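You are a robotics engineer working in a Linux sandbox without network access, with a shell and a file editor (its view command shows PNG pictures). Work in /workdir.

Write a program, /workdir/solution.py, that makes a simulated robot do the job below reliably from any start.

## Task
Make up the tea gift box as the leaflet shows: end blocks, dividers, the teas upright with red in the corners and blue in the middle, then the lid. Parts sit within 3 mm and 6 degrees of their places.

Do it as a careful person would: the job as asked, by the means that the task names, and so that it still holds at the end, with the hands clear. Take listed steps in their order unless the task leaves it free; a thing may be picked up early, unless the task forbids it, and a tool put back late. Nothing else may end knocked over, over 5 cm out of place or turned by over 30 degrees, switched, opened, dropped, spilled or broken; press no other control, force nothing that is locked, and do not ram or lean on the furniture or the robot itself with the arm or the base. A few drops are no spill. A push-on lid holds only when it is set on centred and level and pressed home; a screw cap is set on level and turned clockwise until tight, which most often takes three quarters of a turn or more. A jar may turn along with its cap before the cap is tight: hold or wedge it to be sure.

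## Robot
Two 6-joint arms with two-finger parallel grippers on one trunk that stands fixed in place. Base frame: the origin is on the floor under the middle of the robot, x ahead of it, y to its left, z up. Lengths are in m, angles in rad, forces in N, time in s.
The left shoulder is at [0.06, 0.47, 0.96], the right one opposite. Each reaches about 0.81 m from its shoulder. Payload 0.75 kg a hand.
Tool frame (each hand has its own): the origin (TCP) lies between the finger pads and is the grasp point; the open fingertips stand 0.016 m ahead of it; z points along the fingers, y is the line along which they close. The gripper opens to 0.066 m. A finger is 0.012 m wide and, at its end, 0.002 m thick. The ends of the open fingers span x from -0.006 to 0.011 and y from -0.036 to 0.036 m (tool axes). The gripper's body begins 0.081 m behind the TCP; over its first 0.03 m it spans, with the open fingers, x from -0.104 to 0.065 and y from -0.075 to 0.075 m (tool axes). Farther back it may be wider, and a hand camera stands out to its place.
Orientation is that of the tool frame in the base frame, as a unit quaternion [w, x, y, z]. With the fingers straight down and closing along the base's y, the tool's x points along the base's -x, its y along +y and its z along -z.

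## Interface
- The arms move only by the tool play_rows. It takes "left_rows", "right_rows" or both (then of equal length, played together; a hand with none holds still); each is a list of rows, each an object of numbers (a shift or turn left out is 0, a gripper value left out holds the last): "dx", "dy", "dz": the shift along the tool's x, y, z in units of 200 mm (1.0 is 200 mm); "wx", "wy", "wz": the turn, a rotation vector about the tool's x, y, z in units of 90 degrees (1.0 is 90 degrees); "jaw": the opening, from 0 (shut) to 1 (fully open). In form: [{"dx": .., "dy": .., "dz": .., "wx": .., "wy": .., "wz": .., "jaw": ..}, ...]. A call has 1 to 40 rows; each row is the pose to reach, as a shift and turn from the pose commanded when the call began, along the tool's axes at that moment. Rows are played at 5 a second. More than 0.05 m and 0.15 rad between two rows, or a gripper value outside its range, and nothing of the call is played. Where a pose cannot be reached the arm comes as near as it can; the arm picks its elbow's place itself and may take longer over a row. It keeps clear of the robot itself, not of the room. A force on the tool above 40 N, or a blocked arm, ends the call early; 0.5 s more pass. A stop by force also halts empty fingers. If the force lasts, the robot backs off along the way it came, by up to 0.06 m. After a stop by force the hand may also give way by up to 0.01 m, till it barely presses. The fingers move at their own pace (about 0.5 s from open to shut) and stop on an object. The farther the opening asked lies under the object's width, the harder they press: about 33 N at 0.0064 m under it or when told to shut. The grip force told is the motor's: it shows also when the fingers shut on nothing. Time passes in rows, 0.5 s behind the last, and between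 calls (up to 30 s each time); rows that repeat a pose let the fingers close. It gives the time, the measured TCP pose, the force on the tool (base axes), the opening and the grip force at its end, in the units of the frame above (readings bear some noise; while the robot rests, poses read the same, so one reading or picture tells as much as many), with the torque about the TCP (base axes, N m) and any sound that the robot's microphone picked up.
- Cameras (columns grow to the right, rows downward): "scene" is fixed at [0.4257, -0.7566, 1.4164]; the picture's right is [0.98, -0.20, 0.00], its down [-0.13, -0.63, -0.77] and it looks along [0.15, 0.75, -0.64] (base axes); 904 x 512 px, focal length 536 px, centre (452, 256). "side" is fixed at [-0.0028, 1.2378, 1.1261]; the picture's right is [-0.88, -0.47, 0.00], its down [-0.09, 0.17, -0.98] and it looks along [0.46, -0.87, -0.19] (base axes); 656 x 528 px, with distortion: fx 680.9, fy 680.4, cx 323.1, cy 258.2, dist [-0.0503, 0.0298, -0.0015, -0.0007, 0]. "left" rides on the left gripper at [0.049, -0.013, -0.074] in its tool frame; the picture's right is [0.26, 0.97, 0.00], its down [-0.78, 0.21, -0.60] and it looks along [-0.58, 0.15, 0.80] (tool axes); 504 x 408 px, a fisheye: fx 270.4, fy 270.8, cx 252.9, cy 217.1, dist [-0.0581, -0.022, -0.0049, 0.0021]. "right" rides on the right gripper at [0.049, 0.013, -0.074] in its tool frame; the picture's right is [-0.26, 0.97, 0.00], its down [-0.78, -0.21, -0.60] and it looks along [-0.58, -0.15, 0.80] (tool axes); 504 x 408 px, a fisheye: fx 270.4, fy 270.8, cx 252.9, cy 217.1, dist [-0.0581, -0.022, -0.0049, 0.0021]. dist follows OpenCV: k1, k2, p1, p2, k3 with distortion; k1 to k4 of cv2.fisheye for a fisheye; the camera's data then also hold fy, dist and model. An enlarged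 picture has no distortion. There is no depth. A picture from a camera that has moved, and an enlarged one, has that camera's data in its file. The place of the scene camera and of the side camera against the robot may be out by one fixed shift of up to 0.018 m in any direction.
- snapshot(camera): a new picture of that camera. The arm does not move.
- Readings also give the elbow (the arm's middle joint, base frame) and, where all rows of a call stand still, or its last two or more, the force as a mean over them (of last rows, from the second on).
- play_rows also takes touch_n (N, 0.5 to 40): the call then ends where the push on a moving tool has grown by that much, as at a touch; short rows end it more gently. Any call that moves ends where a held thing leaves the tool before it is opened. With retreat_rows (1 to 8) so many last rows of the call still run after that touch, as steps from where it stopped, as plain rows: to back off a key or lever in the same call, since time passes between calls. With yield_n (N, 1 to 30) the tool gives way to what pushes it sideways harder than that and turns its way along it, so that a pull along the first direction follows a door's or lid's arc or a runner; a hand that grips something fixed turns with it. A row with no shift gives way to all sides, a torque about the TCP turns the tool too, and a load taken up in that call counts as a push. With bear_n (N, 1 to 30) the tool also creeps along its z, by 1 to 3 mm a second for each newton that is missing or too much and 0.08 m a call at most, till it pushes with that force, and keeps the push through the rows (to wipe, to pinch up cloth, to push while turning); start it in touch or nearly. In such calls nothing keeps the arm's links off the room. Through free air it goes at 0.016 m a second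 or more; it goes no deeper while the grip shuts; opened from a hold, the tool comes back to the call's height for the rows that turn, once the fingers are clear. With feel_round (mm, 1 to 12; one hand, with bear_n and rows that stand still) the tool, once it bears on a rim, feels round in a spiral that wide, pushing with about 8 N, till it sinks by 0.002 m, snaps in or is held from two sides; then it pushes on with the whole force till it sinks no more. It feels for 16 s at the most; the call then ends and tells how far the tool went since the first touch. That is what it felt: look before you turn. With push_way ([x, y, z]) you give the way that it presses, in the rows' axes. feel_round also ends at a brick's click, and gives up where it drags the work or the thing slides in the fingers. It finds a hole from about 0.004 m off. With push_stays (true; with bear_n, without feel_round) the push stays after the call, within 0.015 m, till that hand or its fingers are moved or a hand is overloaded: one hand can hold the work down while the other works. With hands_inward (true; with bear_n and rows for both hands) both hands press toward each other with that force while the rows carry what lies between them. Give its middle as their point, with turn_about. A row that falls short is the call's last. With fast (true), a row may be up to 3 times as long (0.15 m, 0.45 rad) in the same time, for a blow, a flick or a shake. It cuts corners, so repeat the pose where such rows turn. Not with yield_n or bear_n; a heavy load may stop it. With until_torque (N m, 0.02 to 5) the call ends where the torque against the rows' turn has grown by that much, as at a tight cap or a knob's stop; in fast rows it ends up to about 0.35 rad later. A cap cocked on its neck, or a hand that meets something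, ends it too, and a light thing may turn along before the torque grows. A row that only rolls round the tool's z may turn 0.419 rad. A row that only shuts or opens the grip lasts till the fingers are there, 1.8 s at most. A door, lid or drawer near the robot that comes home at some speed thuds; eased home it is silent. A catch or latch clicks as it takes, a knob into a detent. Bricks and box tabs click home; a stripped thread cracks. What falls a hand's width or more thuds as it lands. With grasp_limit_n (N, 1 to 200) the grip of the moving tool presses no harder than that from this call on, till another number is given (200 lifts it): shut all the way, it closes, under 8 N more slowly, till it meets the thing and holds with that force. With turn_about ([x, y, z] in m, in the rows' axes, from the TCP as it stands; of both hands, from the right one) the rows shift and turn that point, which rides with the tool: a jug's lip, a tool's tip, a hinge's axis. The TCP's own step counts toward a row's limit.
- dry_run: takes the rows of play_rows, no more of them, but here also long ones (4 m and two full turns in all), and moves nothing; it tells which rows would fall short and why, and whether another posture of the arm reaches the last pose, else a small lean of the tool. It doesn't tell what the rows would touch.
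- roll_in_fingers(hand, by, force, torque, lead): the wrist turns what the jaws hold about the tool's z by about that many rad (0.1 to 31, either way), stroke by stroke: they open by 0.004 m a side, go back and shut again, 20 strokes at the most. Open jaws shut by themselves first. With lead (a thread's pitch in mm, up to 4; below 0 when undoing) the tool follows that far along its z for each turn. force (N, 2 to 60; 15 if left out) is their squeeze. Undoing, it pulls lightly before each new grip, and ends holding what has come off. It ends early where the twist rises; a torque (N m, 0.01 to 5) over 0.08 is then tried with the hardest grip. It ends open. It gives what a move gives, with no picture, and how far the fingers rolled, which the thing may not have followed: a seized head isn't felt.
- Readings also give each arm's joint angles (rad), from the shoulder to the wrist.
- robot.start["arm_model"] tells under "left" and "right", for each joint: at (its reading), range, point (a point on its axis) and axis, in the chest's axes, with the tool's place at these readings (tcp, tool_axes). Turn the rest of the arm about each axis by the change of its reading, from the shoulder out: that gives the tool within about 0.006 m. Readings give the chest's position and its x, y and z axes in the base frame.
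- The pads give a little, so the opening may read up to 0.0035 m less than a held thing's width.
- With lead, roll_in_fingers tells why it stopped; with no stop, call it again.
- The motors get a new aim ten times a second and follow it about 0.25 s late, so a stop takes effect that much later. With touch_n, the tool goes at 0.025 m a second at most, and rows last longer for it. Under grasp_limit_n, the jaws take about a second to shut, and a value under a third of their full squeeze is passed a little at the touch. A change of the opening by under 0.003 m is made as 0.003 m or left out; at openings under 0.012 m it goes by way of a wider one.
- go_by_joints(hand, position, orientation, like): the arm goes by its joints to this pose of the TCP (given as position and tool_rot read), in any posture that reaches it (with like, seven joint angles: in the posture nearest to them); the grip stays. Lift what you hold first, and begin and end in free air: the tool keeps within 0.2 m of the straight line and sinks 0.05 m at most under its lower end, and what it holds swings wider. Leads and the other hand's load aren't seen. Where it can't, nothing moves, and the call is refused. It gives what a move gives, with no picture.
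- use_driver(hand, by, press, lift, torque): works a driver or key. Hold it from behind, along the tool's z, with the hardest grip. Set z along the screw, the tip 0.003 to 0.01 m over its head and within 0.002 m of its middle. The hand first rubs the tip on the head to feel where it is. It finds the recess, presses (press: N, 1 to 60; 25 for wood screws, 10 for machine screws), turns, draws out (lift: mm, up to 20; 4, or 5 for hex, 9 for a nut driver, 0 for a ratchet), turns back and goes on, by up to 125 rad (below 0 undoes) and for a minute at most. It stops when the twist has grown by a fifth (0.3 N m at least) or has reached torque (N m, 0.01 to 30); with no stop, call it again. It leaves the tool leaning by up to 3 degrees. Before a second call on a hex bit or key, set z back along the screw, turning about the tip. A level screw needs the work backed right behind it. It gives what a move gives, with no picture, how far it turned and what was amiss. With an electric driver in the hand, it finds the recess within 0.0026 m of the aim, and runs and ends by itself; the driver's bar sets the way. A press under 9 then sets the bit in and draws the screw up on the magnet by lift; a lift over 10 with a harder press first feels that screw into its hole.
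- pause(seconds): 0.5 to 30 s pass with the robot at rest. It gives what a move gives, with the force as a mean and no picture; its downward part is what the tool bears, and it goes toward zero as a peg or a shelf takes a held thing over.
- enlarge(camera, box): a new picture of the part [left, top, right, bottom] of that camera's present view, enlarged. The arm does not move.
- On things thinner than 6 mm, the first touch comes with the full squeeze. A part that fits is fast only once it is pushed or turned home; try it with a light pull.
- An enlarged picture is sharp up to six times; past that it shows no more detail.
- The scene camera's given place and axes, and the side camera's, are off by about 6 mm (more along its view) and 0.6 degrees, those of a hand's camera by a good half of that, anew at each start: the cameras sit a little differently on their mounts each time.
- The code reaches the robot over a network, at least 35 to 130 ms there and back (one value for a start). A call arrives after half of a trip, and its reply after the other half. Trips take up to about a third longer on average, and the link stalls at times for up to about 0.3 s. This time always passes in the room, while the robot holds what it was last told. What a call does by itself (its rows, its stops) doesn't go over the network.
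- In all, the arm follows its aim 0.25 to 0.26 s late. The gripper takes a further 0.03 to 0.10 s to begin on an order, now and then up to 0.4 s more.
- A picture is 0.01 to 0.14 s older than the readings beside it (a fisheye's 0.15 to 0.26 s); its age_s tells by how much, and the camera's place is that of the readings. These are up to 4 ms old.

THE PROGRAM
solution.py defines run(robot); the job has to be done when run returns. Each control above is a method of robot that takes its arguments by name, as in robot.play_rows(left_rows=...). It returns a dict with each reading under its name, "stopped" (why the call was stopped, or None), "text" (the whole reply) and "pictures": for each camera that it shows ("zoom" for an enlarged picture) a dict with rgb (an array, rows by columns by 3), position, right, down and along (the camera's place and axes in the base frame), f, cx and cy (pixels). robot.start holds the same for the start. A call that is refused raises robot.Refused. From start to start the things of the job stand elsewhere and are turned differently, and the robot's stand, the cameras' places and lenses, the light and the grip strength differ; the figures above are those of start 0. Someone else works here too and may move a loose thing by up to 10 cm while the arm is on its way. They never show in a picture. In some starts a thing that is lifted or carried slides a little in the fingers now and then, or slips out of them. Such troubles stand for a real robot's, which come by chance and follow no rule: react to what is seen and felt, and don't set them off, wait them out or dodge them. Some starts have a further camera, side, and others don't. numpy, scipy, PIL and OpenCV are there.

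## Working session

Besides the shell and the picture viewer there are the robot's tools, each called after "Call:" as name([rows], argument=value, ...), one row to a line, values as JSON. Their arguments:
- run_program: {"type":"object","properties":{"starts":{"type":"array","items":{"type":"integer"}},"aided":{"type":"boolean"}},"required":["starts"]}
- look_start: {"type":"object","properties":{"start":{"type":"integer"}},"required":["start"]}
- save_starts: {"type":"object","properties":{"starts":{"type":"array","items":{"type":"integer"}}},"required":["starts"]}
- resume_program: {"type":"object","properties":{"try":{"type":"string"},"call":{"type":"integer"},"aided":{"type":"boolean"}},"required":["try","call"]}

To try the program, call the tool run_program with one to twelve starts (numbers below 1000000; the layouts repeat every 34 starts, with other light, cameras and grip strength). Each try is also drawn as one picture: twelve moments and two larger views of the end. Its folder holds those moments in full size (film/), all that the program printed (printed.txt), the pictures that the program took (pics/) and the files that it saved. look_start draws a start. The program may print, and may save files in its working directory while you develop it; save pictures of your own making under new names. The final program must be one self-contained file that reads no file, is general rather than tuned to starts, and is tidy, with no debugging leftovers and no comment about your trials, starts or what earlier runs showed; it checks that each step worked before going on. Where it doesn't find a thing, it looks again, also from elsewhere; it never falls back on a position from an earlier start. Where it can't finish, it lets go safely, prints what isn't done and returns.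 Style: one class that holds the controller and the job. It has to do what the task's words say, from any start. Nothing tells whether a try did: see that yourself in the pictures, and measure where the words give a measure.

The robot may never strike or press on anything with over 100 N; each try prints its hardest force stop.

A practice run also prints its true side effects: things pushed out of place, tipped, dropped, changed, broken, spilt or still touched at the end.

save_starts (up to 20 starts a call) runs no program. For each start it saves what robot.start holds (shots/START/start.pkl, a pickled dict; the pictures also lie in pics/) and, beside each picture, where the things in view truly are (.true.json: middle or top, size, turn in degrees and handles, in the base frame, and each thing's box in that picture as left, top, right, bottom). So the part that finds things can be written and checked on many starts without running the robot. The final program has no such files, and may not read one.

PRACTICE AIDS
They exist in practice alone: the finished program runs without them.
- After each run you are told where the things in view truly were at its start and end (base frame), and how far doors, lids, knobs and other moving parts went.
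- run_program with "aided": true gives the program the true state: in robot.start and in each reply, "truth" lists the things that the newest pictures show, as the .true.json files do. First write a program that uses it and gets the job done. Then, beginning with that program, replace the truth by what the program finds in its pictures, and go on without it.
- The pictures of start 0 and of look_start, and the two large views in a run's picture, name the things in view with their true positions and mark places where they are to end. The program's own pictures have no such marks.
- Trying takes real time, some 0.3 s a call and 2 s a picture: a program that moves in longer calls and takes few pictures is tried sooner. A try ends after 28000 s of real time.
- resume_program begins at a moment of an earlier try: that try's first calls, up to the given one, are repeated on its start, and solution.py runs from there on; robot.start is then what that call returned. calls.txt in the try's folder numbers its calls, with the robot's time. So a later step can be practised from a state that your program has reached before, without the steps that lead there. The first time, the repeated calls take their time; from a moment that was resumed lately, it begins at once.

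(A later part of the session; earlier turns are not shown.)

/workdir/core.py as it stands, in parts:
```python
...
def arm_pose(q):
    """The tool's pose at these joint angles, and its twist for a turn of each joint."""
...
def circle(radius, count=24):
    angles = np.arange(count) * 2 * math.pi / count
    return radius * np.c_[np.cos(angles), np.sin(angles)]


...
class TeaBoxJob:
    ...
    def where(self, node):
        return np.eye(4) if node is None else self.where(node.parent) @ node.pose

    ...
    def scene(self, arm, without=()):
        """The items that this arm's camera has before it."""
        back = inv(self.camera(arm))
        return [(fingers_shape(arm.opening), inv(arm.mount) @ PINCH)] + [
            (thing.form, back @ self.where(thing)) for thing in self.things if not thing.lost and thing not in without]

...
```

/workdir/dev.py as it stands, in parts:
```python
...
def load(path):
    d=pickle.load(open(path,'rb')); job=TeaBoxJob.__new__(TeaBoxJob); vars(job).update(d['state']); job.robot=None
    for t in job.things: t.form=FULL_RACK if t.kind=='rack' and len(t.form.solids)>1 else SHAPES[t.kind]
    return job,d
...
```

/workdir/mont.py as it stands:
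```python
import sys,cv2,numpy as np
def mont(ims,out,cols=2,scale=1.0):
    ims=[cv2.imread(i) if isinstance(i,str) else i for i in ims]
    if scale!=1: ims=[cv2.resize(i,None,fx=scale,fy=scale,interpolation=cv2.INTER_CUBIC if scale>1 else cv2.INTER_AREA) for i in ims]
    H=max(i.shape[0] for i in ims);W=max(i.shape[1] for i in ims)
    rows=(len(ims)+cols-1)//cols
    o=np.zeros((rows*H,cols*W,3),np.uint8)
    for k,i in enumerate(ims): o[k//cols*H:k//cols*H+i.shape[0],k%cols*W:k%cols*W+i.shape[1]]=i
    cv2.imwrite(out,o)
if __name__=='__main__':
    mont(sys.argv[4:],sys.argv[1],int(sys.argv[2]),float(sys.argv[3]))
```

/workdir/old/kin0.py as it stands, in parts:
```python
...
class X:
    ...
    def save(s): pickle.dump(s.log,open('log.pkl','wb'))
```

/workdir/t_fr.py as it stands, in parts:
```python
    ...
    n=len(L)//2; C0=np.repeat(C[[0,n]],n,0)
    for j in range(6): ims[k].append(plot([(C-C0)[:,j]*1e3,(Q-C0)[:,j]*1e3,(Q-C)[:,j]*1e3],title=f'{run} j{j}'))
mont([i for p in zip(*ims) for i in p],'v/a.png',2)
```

View /workdir/v/a.png

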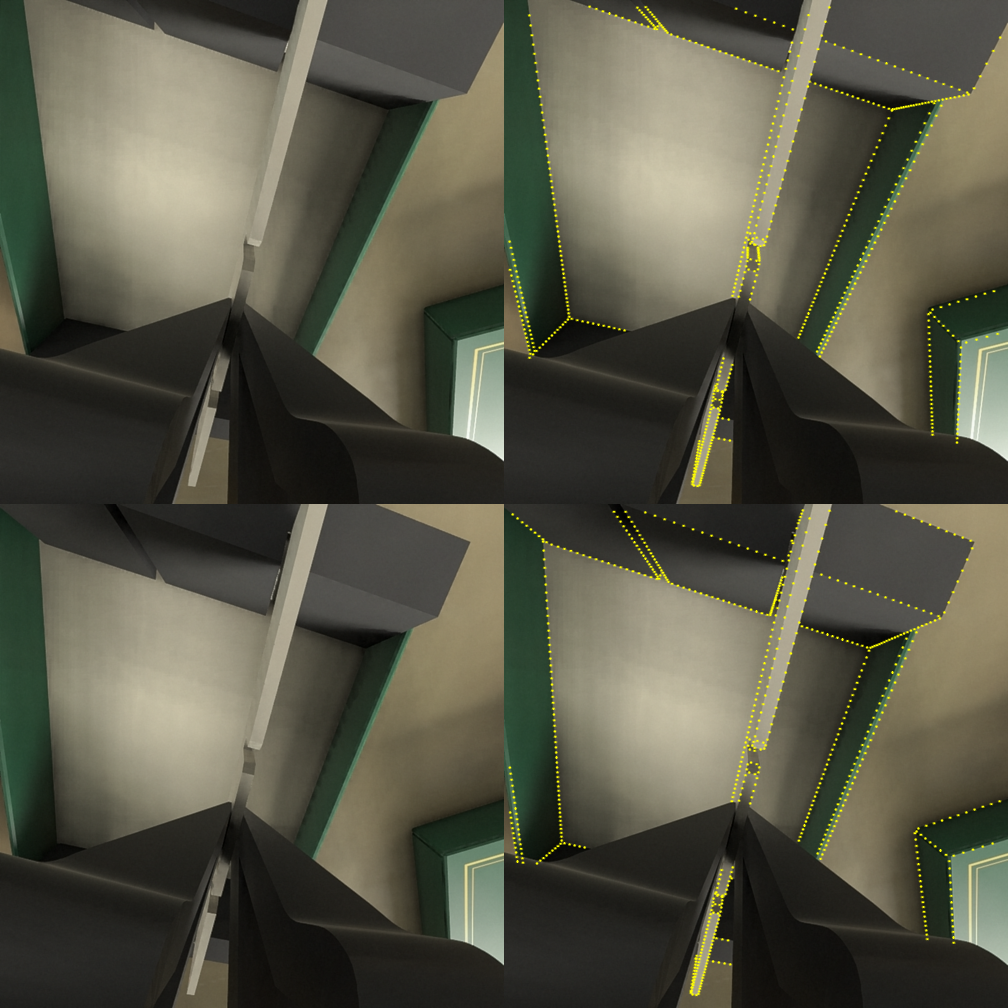

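```bash
cd /workdir; grep -n "MOVE\|DONE" runs/017_start4/log.txt | cut -c1-150; awk '/MOVE block/{c++} c==1' runs/017_start4/log.txt | tail -22 | cut -c1-220; python - <<'E'
import json,glob
f=sorted(glob.glob('/workdir/shots/4/pics/*scene.true.json'))[0]
d=json.load(open(f)); print(type(d), (d if isinstance(d,list) else d.get('things'))[:3])
E
```

```text
36:#29 t=70 MOVE block right place 0 cost 2.1 tilt 28 [ 0.57 -0.1 ]
65:#57 t=99 DONE block [ 3.97 -0.21  0.94  0.14  0.24  0.22]
67:#57 t=99 MOVE block right place 1 cost 2.5 tilt 28 [ 0.57 -0.17]
99:#88 t=130 DONE block [-0.43 -0.05  2.24  1.06  0.36 -0.41]
101:#88 t=130 MOVE long left place 2 cost 0.4 tilt 7 [0.35 0.32]
#38 t=84    move r 14 L0.3 miss [-5.08 -1.5  -5.37] F [8.9, 17.6, -3.4] 
#39 t=84    look r box(0.90,1.0,6) blo(0.98,1.0,5) lid(0.98,0.6,1) rac(0.87,1.0,3) | in hand [ 1.04 -0.01  1.22 -0.72 -0.01  0.26] seat [ 2.07 -4.08 73.03 -0.6   0.27 -0.51]
#40 t=86    move r 2 L0.7 miss [-2.01  0.16  0.42] F [-2.2, -0.8, 4.6] 
#41 t=86    look r blo(0.95,1.0,5) box(0.90,1.0,7) lid?(1.00,0.6,1) rac(0.94,1.0,2) | in hand [ 1.03  0.02  1.21 -0.71 -0.01  0.22] seat [ 4.98 -0.83 48.45 -0.01  0.23  0.37]
#42 t=87    move r 1 L0.75 miss [ 0.64 -0.69 -1.57] F [-2.4, -4.9, 2.9] 
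#43 t=88    move r 1 L0.0 miss [-0.03 -1.65 -6.92] F [6.5, 10.5, -7.0] 
#44 t=88    move r 1 L0.75 miss [-0.69  1.73  1.68] F [-1.8, -1.2, 4.1] 
#45 t=89    move r 1 L0.0 miss [ 0.63 -2.46 -7.45] F [1.9, 1.6, -8.0] 
#46 t=90    move r 1 L0.75 miss [-1.44  2.53  2.88] F [5.8, 10.2, -0.6] 
#47 t=91    move r 1 L0.0 miss [ 1.99 -3.17 -7.94] F [8.4, 15.0, -7.3] 
#48 t=92    move r 1 L0.75 miss [ 1.03 -0.    1.78] F [4.2, 9.3, -1.7] 
#49 t=93    move r 1 L0.0 miss [ 0.93 -0.96 -1.39] F [1.6, 1.6, 3.4] 
#50 t=93    look r blo(0.95,1.0,5) box(0.96,0.9,6) lid(0.96,0.6,1) rac(1.00,1.0,1) | in hand [ 1.02  0.05  1.24 -0.68  0.1   0.15] seat [ 8.03 -0.84 29.58  0.25  0.18 -0.28]
#51 t=94    move r 3 L0.5 miss [ 1.63 -1.33 -1.89] F [0.8, 0.7, 4.9] 
#52 t=94    look r blo(0.93,1.0,5) box(0.93,0.9,4) lid(0.98,0.5,2) | in hand [ 1.03  0.04  1.26 -0.65  0.19  0.09] seat [ 8.35  0.    1.86  0.2   0.13 -0.14]
#53 t=96    move r 4 L0.0 miss [ 7.15 -2.93 -1.3 ] F [8.5, 11.0, -3.6] 
#54 t=97    move r 1 L0.0 miss [ 4.93 -1.41  1.74] F [-0.5, -3.3, 6.9] 
#55 t=98    jaws r 29 -> 29.0 0.0
#56 t=99    move r 2 L0.0 miss [-1.21 -1.67 -8.47] F [0.8, 1.6, -7.8] 
#57 t=99    look r box(0.95,1.0,6) blo(0.93,1.0,7) rac?(0.93,1.0,1) lid(0.88,0.5,4) cro(0.94,1.0,4) 
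#57 t=99 DONE block [ 3.97 -0.21  0.94  0.14  0.24  0.22]
#57 t=99 STEP 1
<class 'dict'> [{'name': 'tea gift box', 'centre': [0.401, 0.038, 0.76], 'size': [0.177, 0.145, 0.04], 'yaw': 159.0, 'tilt': 0, 'foot_top_z': [0.74, 0.78], 'box': [322, 191, 428, 264]}, {'name': 'grooved end block', 'centre': [0.581, -0.11, 0.768], 'size': [0.016, 0.137, 0.056], 'yaw': 85.0, 'tilt': 0, 'foot_top_z': [0.74, 0.796], 'box': [466, 215, 543, 265]}, {'name': 'grooved end block', 'centre': [0.572, -0.171, 0.768], 'size': [0.016, 0.137, 0.056], 'yaw': -97.0, 'tilt': 0, 'foot_top_z': [0.74, 0.796], 'box': [478, 237, 560, 287]}]
```

```bash
cd /workdir; grep -v "move " runs/017_start20/log.txt | awk '/MOVE block/{c++} c==2' | cut -c1-200 | sed 's/look . //; s/([^)]*)//g' | head -34
```

```text
#52 t=100 MOVE block right place 1 cost 0.3 tilt 7 [ 0.55 -0.67]
#55 t=108    blo 
#57 t=109    blo* blu 
#61 t=113    jaws r 0 -> 15.2 24.6
#63 t=114    blo yel yel | in hand [ 1.54  0.43  4.28 -2.79  1.46  0.21] seat [-461.52 -144.04   67.55   -1.87    2.15   42.65]
#66 t=120    box blo blo lid | in hand [ 1.5   0.41  4.35 -2.72  1.42  0.2 ] seat [ 7.05  0.74 75.64 -0.24 -0.16  0.13]
#68 t=121    blo box blo yel | in hand [ 1.45  0.39  4.37 -2.66  1.48  0.18] seat [ 7.15  0.08 52.05 -0.61 -0.07  0.19]
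#71 t=123    blo box red | in hand [ 0.82  0.06  6.81 -2.02  5.51 -0.54] seat [10.06  1.67 34.42 -3.91 -1.05 -1.67]
#73 t=124    blo box red | in hand [ 2.91 -0.35  7.21 -0.99  5.56 -0.73] seat [ 7.6  -1.83 45.34 -0.   -0.67 -0.06]
#83 t=131    blo box | in hand [ 2.06 -0.44  8.54 -0.91  8.15 -0.71] seat [ 9.    2.5  35.07 -2.7  -0.45 -1.57]
#85 t=132    blo box red | in hand [ 1.54 -0.37  7.79 -1.04 11.22 -0.41] seat [ 6.46 -0.92 44.28 -3.11  0.43  0.47]
#91 t=136    blo box | in hand [ 1.   -0.38  7.23 -1.12 12.17 -0.38] seat [ 7.87  2.35 33.72 -1.32 -0.28 -1.03]
#93 t=137    blo box | in hand [ 0.15 -0.42  8.26 -1.2  14.98 -0.38] seat [ 7.05  1.1  44.74 -2.65  0.68 -0.07]
#97 t=140    blo box | in hand [-2.87 -0.26  8.18 -0.96 16.97 -0.31] seat [ 9.51  4.74 33.22 -2.23 -0.39 -1.59]
#99 t=141    blo box | in hand [-3.56 -0.1   7.96 -2.02 19.91 -0.77] seat [ 6.6  -0.38 45.36 -2.9   1.5  -0.26]
#103 t=144    blo box | in hand [-2.89  0.06  7.85 -2.55 21.48 -0.74] seat [ 8.65  0.14 35.23 -2.06 -0.08 -1.05]
#105 t=145    blo box | in hand [-4.63  0.02  7.96 -2.48 23.03 -0.65] seat [ 6.05  1.   44.4  -1.59  0.68  0.14]
#111 t=149    blo box | in hand [-6.49  0.37  8.11 -3.1  24.98 -0.78] seat [ 8.2   1.64 35.02 -2.41  0.29 -0.67]
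#113 t=150    blo* box | in hand [-11.36  -0.49  11.59  -1.19  29.12  -0.31] seat [ 8.86  3.04 48.78 -3.99 -1.83 -0.21]
#119 t=154    blo!NO** box | in hand [-11.36  -0.49  11.59  -1.19  29.12  -0.31] seat [ 8.04  4.82 32.9  -0.08 -0.11 -1.24]
#120 t=154    blo box | in hand [-11.72  -0.43  13.97  -1.03  31.49  -0.8 ] seat [10.44  4.71 34.19 -2.58 -0.15 -2.03]
#122 t=155    blo* box | in hand [-10.81  -0.51  11.8   -1.04  37.72  -0.57] seat [ 7.59 -4.2  40.28 -6.22  0.12  0.  ]
#128 t=159    blo box | in hand [-11.77  -0.43  13.07  -1.    39.52  -0.53] seat [ 8.48  2.37 35.23 -1.94 -0.14 -0.15]
#130 t=160    blo?** box | in hand [-11.77  -0.43  13.07  -1.    39.52  -0.53] seat [ 7.84 -0.48 45.13  0.07 -0.16  0.08]
#131 t=160    blo?** box | in hand [-11.77  -0.43  13.07  -1.    39.52  -0.53] seat [ 7.9   1.41 44.53 -0.07 -0.23 -0.4 ]
#131 t=160 SETBACK the block is not seen where it should be
```

```bash
cd /workdir; cat > t_b.py <<'E'
from dev import *
import matplotlib; matplotlib.use('Agg'); import matplotlib.pyplot as plt
rows=[]
for k,f in enumerate(sorted(glob.glob('runs/01[2-7]*/log.pkl'))):
    d=pickle.load(open(f,'rb'))
    if not isinstance(d,dict) or 'moves' not in d: continue
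    for m in d['moves']:
        if len(m['path'])==1: dq=m['q']-m['q0']; single=1
        else: dq=m['path'][-1]-m['path'][-2]; single=0; dq=np.where(np.sign(dq)==np.sign(m['q']-m['q0']),dq,0)*(np.abs(m['q']-m['q0'])>0.01)
        rows.append((k,m['arm']=='left',single,m['free'],*m['q'],*dq,*(m['q']-m['cmd'])))
    print(k,f,len(d['moves']))
A=np.array(rows,float); np.save('v/moves.npy',A)
q,dq,e=A[:,4:10],A[:,10:16],A[:,16:22]
def torques(q):
    out=[]
    for qq in q:
        T,J=arm_pose(qq); R=T[:3,:3]
        # gravity on the hand's middle, 0.11 behind the TCP
        c=np.array([0,0,-0.11]); v=(J[:3].T+np.cross(J[3:].T,c))@R.T
        out.append(-v[:,2])
    return np.array(out)
t=torques(q)
fig,ax=plt.subplots(2,3,figsize=(15,9))
for j,a in enumerate(ax.ravel()):
    x=t[:,j] if j not in (0,5) else t[:,1]
    for sgn,mk in ((1,'^'),(-1,'v')):
        s=sgn*dq[:,j]>3e-3
        a.scatter(x[s],e[s,j]*1e3,c=A[s,0]*2+A[s,1],marker=mk,s=14,cmap='tab20',vmin=0,vmax=24)
    a.set_title(f'joint {j}'); a.grid()
plt.tight_layout(); plt.savefig('v/a.png',dpi=85)
E
python t_b.py
```

```text
Traceback (most recent call last):
  File "/workdir/t_b.py", line 2, in <module>
    import matplotlib; matplotlib.use('Agg'); import matplotlib.pyplot as plt
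    ^^^^^^^^^^^^^^^^^
ModuleNotFoundError: No module named 'matplotlib'
```

View /workdir/v/a.png

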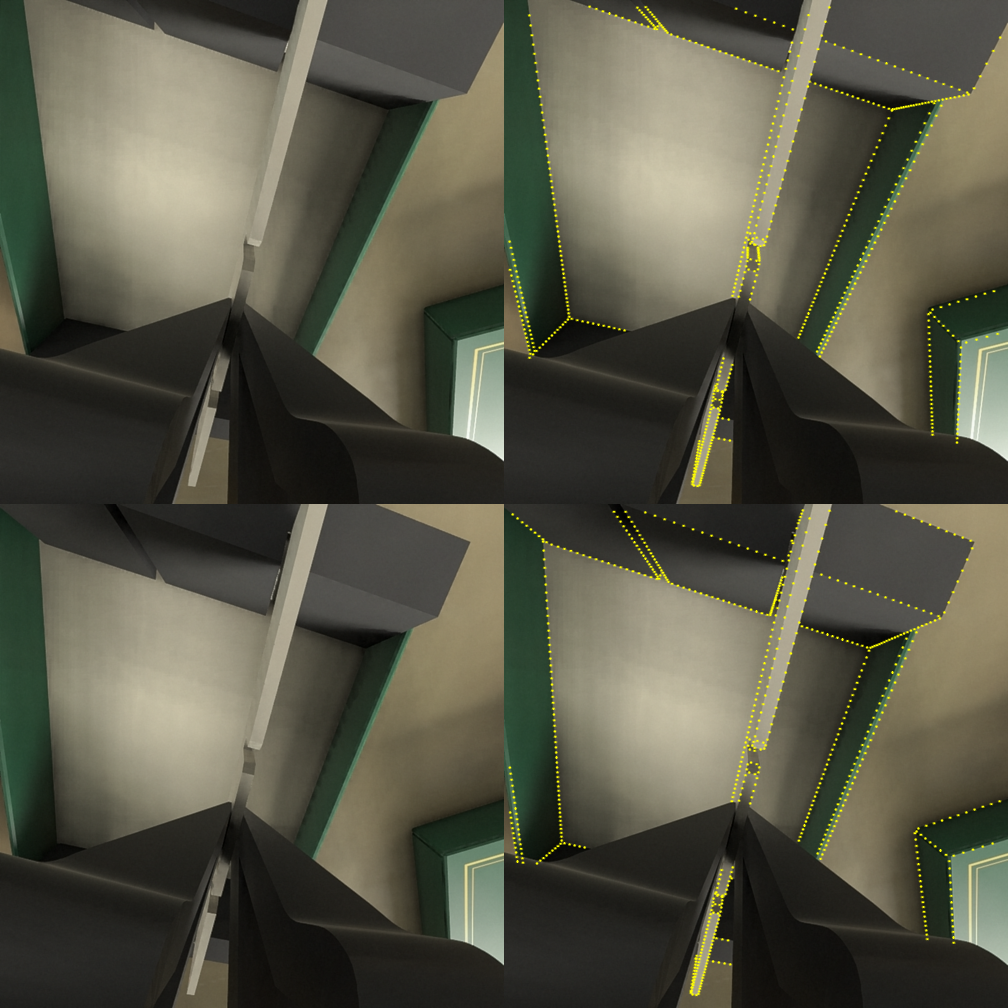

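```bash
cd /workdir; cat plot.py | head -40
```

```text
import cv2,numpy as np
def plot(series,W=900,H=220,title='',yr=None):
    im=np.full((H,W,3),255,np.uint8); al=np.concatenate([np.asarray(s,float) for s in series]); lo,hi=(al.min(),al.max()) if yr is None else yr
    cols=[(200,0,0),(0,0,220),(0,150,0),(150,0,150),(0,140,200),(90,90,90)]
    st=10**np.floor(np.log10(max(hi-lo,1e-9))); st=st/2 if (hi-lo)/st<4 else st
    for g in np.arange(np.ceil(lo/st)*st,hi,st):
        y=int(H-10-(g-lo)/(hi-lo)*(H-20)); cv2.line(im,(0,y),(W,y),(225,225,225)); cv2.putText(im,'%g'%round(g,6),(0,y),0,.35,(0,0,0))
    for s,c in zip(series,cols):
        p=np.c_[30+np.arange(len(s))*(W-35)/max(1,len(s)-1),H-10-(np.asarray(s)-lo)/(hi-lo)*(H-20)].astype(np.int32); cv2.polylines(im,[p],False,c,1,cv2.LINE_AA)
        for k in p: cv2.circle(im,tuple(int(a) for a in k),1,c,-1)
    cv2.putText(im,title,(60,14),0,.5,(0,0,0)); return im
```

```bash
cd /workdir; cat >> plot.py <<'E'
PAL=[(200,0,0),(0,0,220),(0,150,0),(150,0,150),(0,140,200),(90,90,90),(200,160,0),(0,0,0),(120,120,255),(100,220,100),(255,120,200),(0,80,120)]
def scatter(x,y,c=None,up=None,W=440,H=400,title='',yr=None):
    im=np.full((H,W,3),255,np.uint8); x=np.asarray(x,float); y=np.asarray(y,float)
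    xl,xh=x.min(),x.max(); lo,hi=np.percentile(y,[0.5,99.5]) if yr is None else yr
    X=lambda v:(30+(v-xl)/(xh-xl+1e-12)*(W-40)); Y=lambda v:(H-20-(v-lo)/(hi-lo)*(H-40))
    for l,h,f,hor in((lo,hi,Y,1),(xl,xh,X,0)):
        st=10**np.floor(np.log10(max(h-l,1e-9))); st=st/2 if (h-l)/st<4 else st
        for g in np.arange(np.ceil(l/st)*st,h,st):
            p=int(f(g)); cv2.line(im,*(((0,p),(W,p)) if hor else ((p,0),(p,H))),(225,225,225)); cv2.putText(im,'%g'%round(g,6),(0,p) if hor else (p-8,H-4),0,.35,(0,0,0))
    for i in range(len(x)):
        col=PAL[int(c[i])%len(PAL)] if c is not None else PAL[0]; p=(int(X(x[i])),int(Y(y[i])))
        if up is None or up[i]: cv2.circle(im,p,2,col,-1,cv2.LINE_AA)
        else: cv2.drawMarker(im,p,col,cv2.MARKER_TILTED_CROSS,5,1,cv2.LINE_AA)
    cv2.putText(im,title,(60,14),0,.5,(0,0,0)); return im
E
python - <<'E'
import re
s=open('t_b.py').read()
s=s.replace("import matplotlib; matplotlib.use('Agg'); import matplotlib.pyplot as plt","from plot import *")
s=s[:s.index('fig,ax')]+'''ims=[]
for j in range(6):
    x=t[:,j] if j not in (0,5) else t[:,1]
    s=np.abs(dq[:,j])>3e-3
    ims.append(scatter(x[s],e[s,j]*1e3,A[s,0],dq[s,j]>0,title=f'joint {j} (dot: rising)'))
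cv2.imwrite('v/a.png',np.vstack([np.hstack(ims[:3]),np.hstack(ims[3:])]))
'''
open('t_b.py','w').write(s)
E
python t_b.py
```

```text
4 runs/013_start4/log.pkl 66
5 runs/013_start7/log.pkl 114
6 runs/017_start20/log.pkl 83
7 runs/017_start30/log.pkl 302
8 runs/017_start4/log.pkl 182
9 runs/017_start7/log.pkl 246
```

View /workdir/v/a.png

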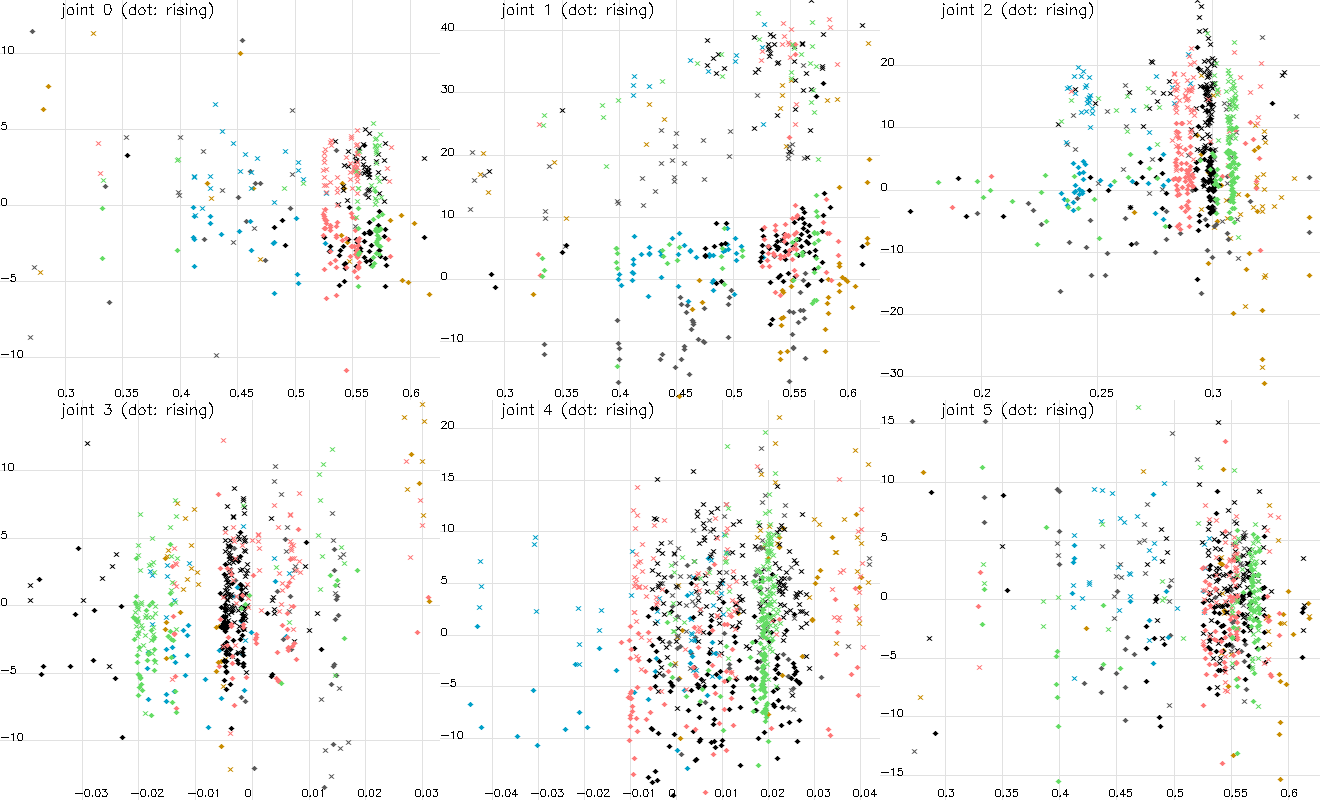

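```bash
cd /workdir; cat > t_b.py <<'E'
from dev import *
from plot import *
ims=[]
for f,lo,hi in (('runs/017_start30/log.pkl',100,190),):
    d=pickle.load(open(f,'rb')); M=d['moves']
    for m in M[lo:lo+46]:
        print(m['n'],m['arm'][0],len(m['path']),m['free'],'dq',np.round((m['q']-m['q0'])*1e3).astype(int),' e',np.round((m['q']-m['cmd'])*1e3,0).astype(int), 'want',np.round((m['path'][-1]-m['q0'])*1e3).astype(int))
E
python t_b.py
```

```text
162 l 1 0.0 dq [  0  -3 -23  -3  54  -1]  e [-2 32 13  0  0  8] want [ -1 -10 -26   1  53  -8]
164 l 1 0.0 dq [-7 -2 -2 -3  8 -5]  e [ 4 26 20 -1 -6 -4] want [-10  -3 -12   1  11   1]
165 l 1 0.75 dq [  6   3  -1  12 -19  -1]  e [-3  4  9 -1  1  2] want [  5   8   0  11 -16  -1]
166 l 1 0.0 dq [ -6  -1  -4 -12  20  10]  e [ 4 27 14  0 -5  0] want [-8 -4 -9 -8 23  7]
167 l 1 0.75 dq [  5  11  -1  12  -8 -11]  e [-3 10 -4  0 11  1] want [  5   6   5  11 -17 -10]
168 l 1 0.0 dq [  0   1  18   2 -34  -2]  e [-4  3 -2  4  4 -2] want [  1   7  17  -2 -29   1]
170 l 1 0.0 dq [  1   4 -45  -9  82   7]  e [ -3   6  23   1 -10   0] want [  1   6 -61  -7  92   4]
172 l 1 0.0 dq [ -6   6 -22  -4  27   6]  e [ 4  7 16  1 -4  0] want [ -9   8 -30  -1  30   3]
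173 l 1 0.75 dq [  4  11   1   8 -13  -9]  e [-3 10  6 -3 12  2] want [  5  10   2  10 -16 -10]
174 l 1 0.0 dq [-6  1 -1 -5  5  9]  e [  2  36  15   3 -11   0] want [ -7 -10  -9  -5  16   6]
175 l 1 0.75 dq [  8   0   9   6 -19 -10]  e [-2 27  3 -4  1  2] want [  6  -2   3   7  -9 -10]
176 l 1 0.0 dq [-7 -1 -5 -8 25  9]  e [ 3 36 20  1 -7 -1] want [ -8 -10 -16  -6  30   7]
177 l 1 0.75 dq [  6   0  -1  11 -14  -9]  e [-2 26  8 -2  5  2] want [  6   0  -1   9 -15  -9]
178 l 1 0.0 dq [  0   5   9  -1 -24  -1]  e [-3  4 -4  5  5  1] want [  1  10  14  -3 -25   0]
180 l 1 0.0 dq [ -1  -2 -10   0  42  -6]  e [-3 38 15  5  0 -2] want [ -1 -13 -17  -1  40  -2]
182 l 1 0.0 dq [ -5  -4  -9 -12  12  -4]  e [ 5 30 14 -4 -2  5] want [ -8  -8 -15  -5  12  -8]
183 l 1 0.75 dq [  2   4   0  17 -14   0]  e [-4  9 -3  1 10 -7] want [  4   5   5  14 -20   3]
184 l 1 0.0 dq [ -5   0  -1 -10  12  -2]  e [ 2 34 12  4 -3  2] want [ -6  -8  -6 -10  14  -3]
185 l 1 0.75 dq [  6   0   6   8 -18   8]  e [-4 25 -1  1  8 -3] want [  6   1   5   8 -18   6]
186 l 1 0.0 dq [  1   1  13   0 -30   1]  e [-4 -2  2  2 -1 -1] want [  1  11  11  -1 -21  -2]
188 l 1 0.0 dq [  0  -1 -21  -2  52  -3]  e [-3 32 16  0 -4  3] want [  0  -7 -30  -1  55  -4]
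190 l 1 0.0 dq [ -7  12 -39  -5  45  -2]  e [ 2  6 19  4 -4  8] want [ -8  15 -51  -5  49  -8]
191 l 1 0.75 dq [  6  11  -4   9 -19  -3]  e [-4  9  4  2  6 -3] want [  6  11   0   7 -16   1]
192 l 1 0.0 dq [ -6   1  -1 -10  18  -1]  e [ 2 34 11  4 -5  0] want [-7 -8 -8 -9 22 -3]
193 l 1 0.75 dq [  8  -1  10   2 -22   4]  e [-2 25  3 -4  0 -6] want [  6   0   5   8 -16   5]
194 l 1 0.0 dq [-10   0   1   3  17  -6]  e [  1  34  23   1 -12  -1] want [ -9  -8 -17  -1  26  -6]
195 l 1 0.75 dq [ 9 -1 -5  1  0  7]  e [-1 24  7 -5 12 -5] want [  8   0  -6   3 -10   6]
196 l 1 0.0 dq [-9  2 -3 -2  5 -4]  e [ 1 33 16  6 -5  2] want [ -8  -7 -12  -4  10  -8]
197 l 1 0.75 dq [  7  -2   3   7 -22   0]  e [-3 22  7 -2  3 -8] want [  8   0   2   4 -15   3]
198 l 1 0.0 dq [-6  0 -3 -9 24 -1]  e [ 2 29 16  4 -5  0] want [ -6  -6 -12 -10  26  -4]
199 l 1 0.75 dq [  8   2  -3   4 -10   6]  e [-2 23  2 -5 11 -6] want [  7   2   2   6 -17   5]
200 l 1 0.0 dq [  2   0  18   4 -39   4]  e [ 0  0 -4 -1  2  0] want [  0   8  23   1 -31  -1]
202 l 1 0.0 dq [-1 -7  6 -1 30 -2]  e [ 4 33 15  4 -8  0] want [ -3 -17  -6  -3  38  -5]
204 l 1 0.0 dq [-9 -3 -3  9 14 -5]  e [ 2 33  7 -2  6  3] want [-10 -13  -7   6   8 -10]
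205 l 1 0.75 dq [  5  -1   4  -9 -26   4]  e [-4 23 -3  4  9  0] want [  6  -2   8 -10 -26   2]
206 l 1 0.0 dq [-5 -1  3  8 10 -7]  e [  2  31  12  -2 -10   2] want [-5 -9 -7  6 20 -9]
207 l 1 0.75 dq [  7   1  -2 -11  -9   8]  e [-3 23 -1  2 10 -2] want [  7   1   1  -9 -10   4]
208 l 1 0.0 dq [ -8   0   1  14   9 -10]  e [  1  31   8   1 -10   1] want [ -7  -8  -8   9  19 -10]
209 l 1 0.75 dq [  9   0   0 -13  -7  13]  e [-2 23 -3  1 13  3] want [  8   0   2 -12 -10   7]
210 l 1 0.0 dq [ -8   1  -1  10  10 -12]  e [ 2 31  6 -3 -7  3] want [ -8  -8  -9   8  17 -13]
211 l 1 0.75 dq [  7  -3   6 -10 -15   6]  e [-2 20  0  0  9  2] want [  7   0   3  -9 -13   6]
212 l 1 0.0 dq [  0   3  16   4 -33  -3]  e [-3 -1  3  3 -1 -1] want [  0  11  12   1 -22   0]
214 l 1 0.0 dq [ -1  14 -56   0  92  -3]  e [-3  7 19  3 -7 -1] want [  0  15 -76  -3  99  -1]
216 l 1 0.0 dq [ -7  39 -77  -4  75   2]  e [  3   2  30   0 -15  -3] want [  -8   45 -108   -4   90    7]
217 l 1 0.75 dq [ 0 10 -6  7 -7  1]  e [-8  5 10 -5  8  5] want [  6  13 -18   7  -5  -2]
218 l 1 0.0 dq [  4   5 -15  -5  19  -2]  e [-1 29 17  2 -5 -1] want [ -1  -4 -25  -7  23   4]
```

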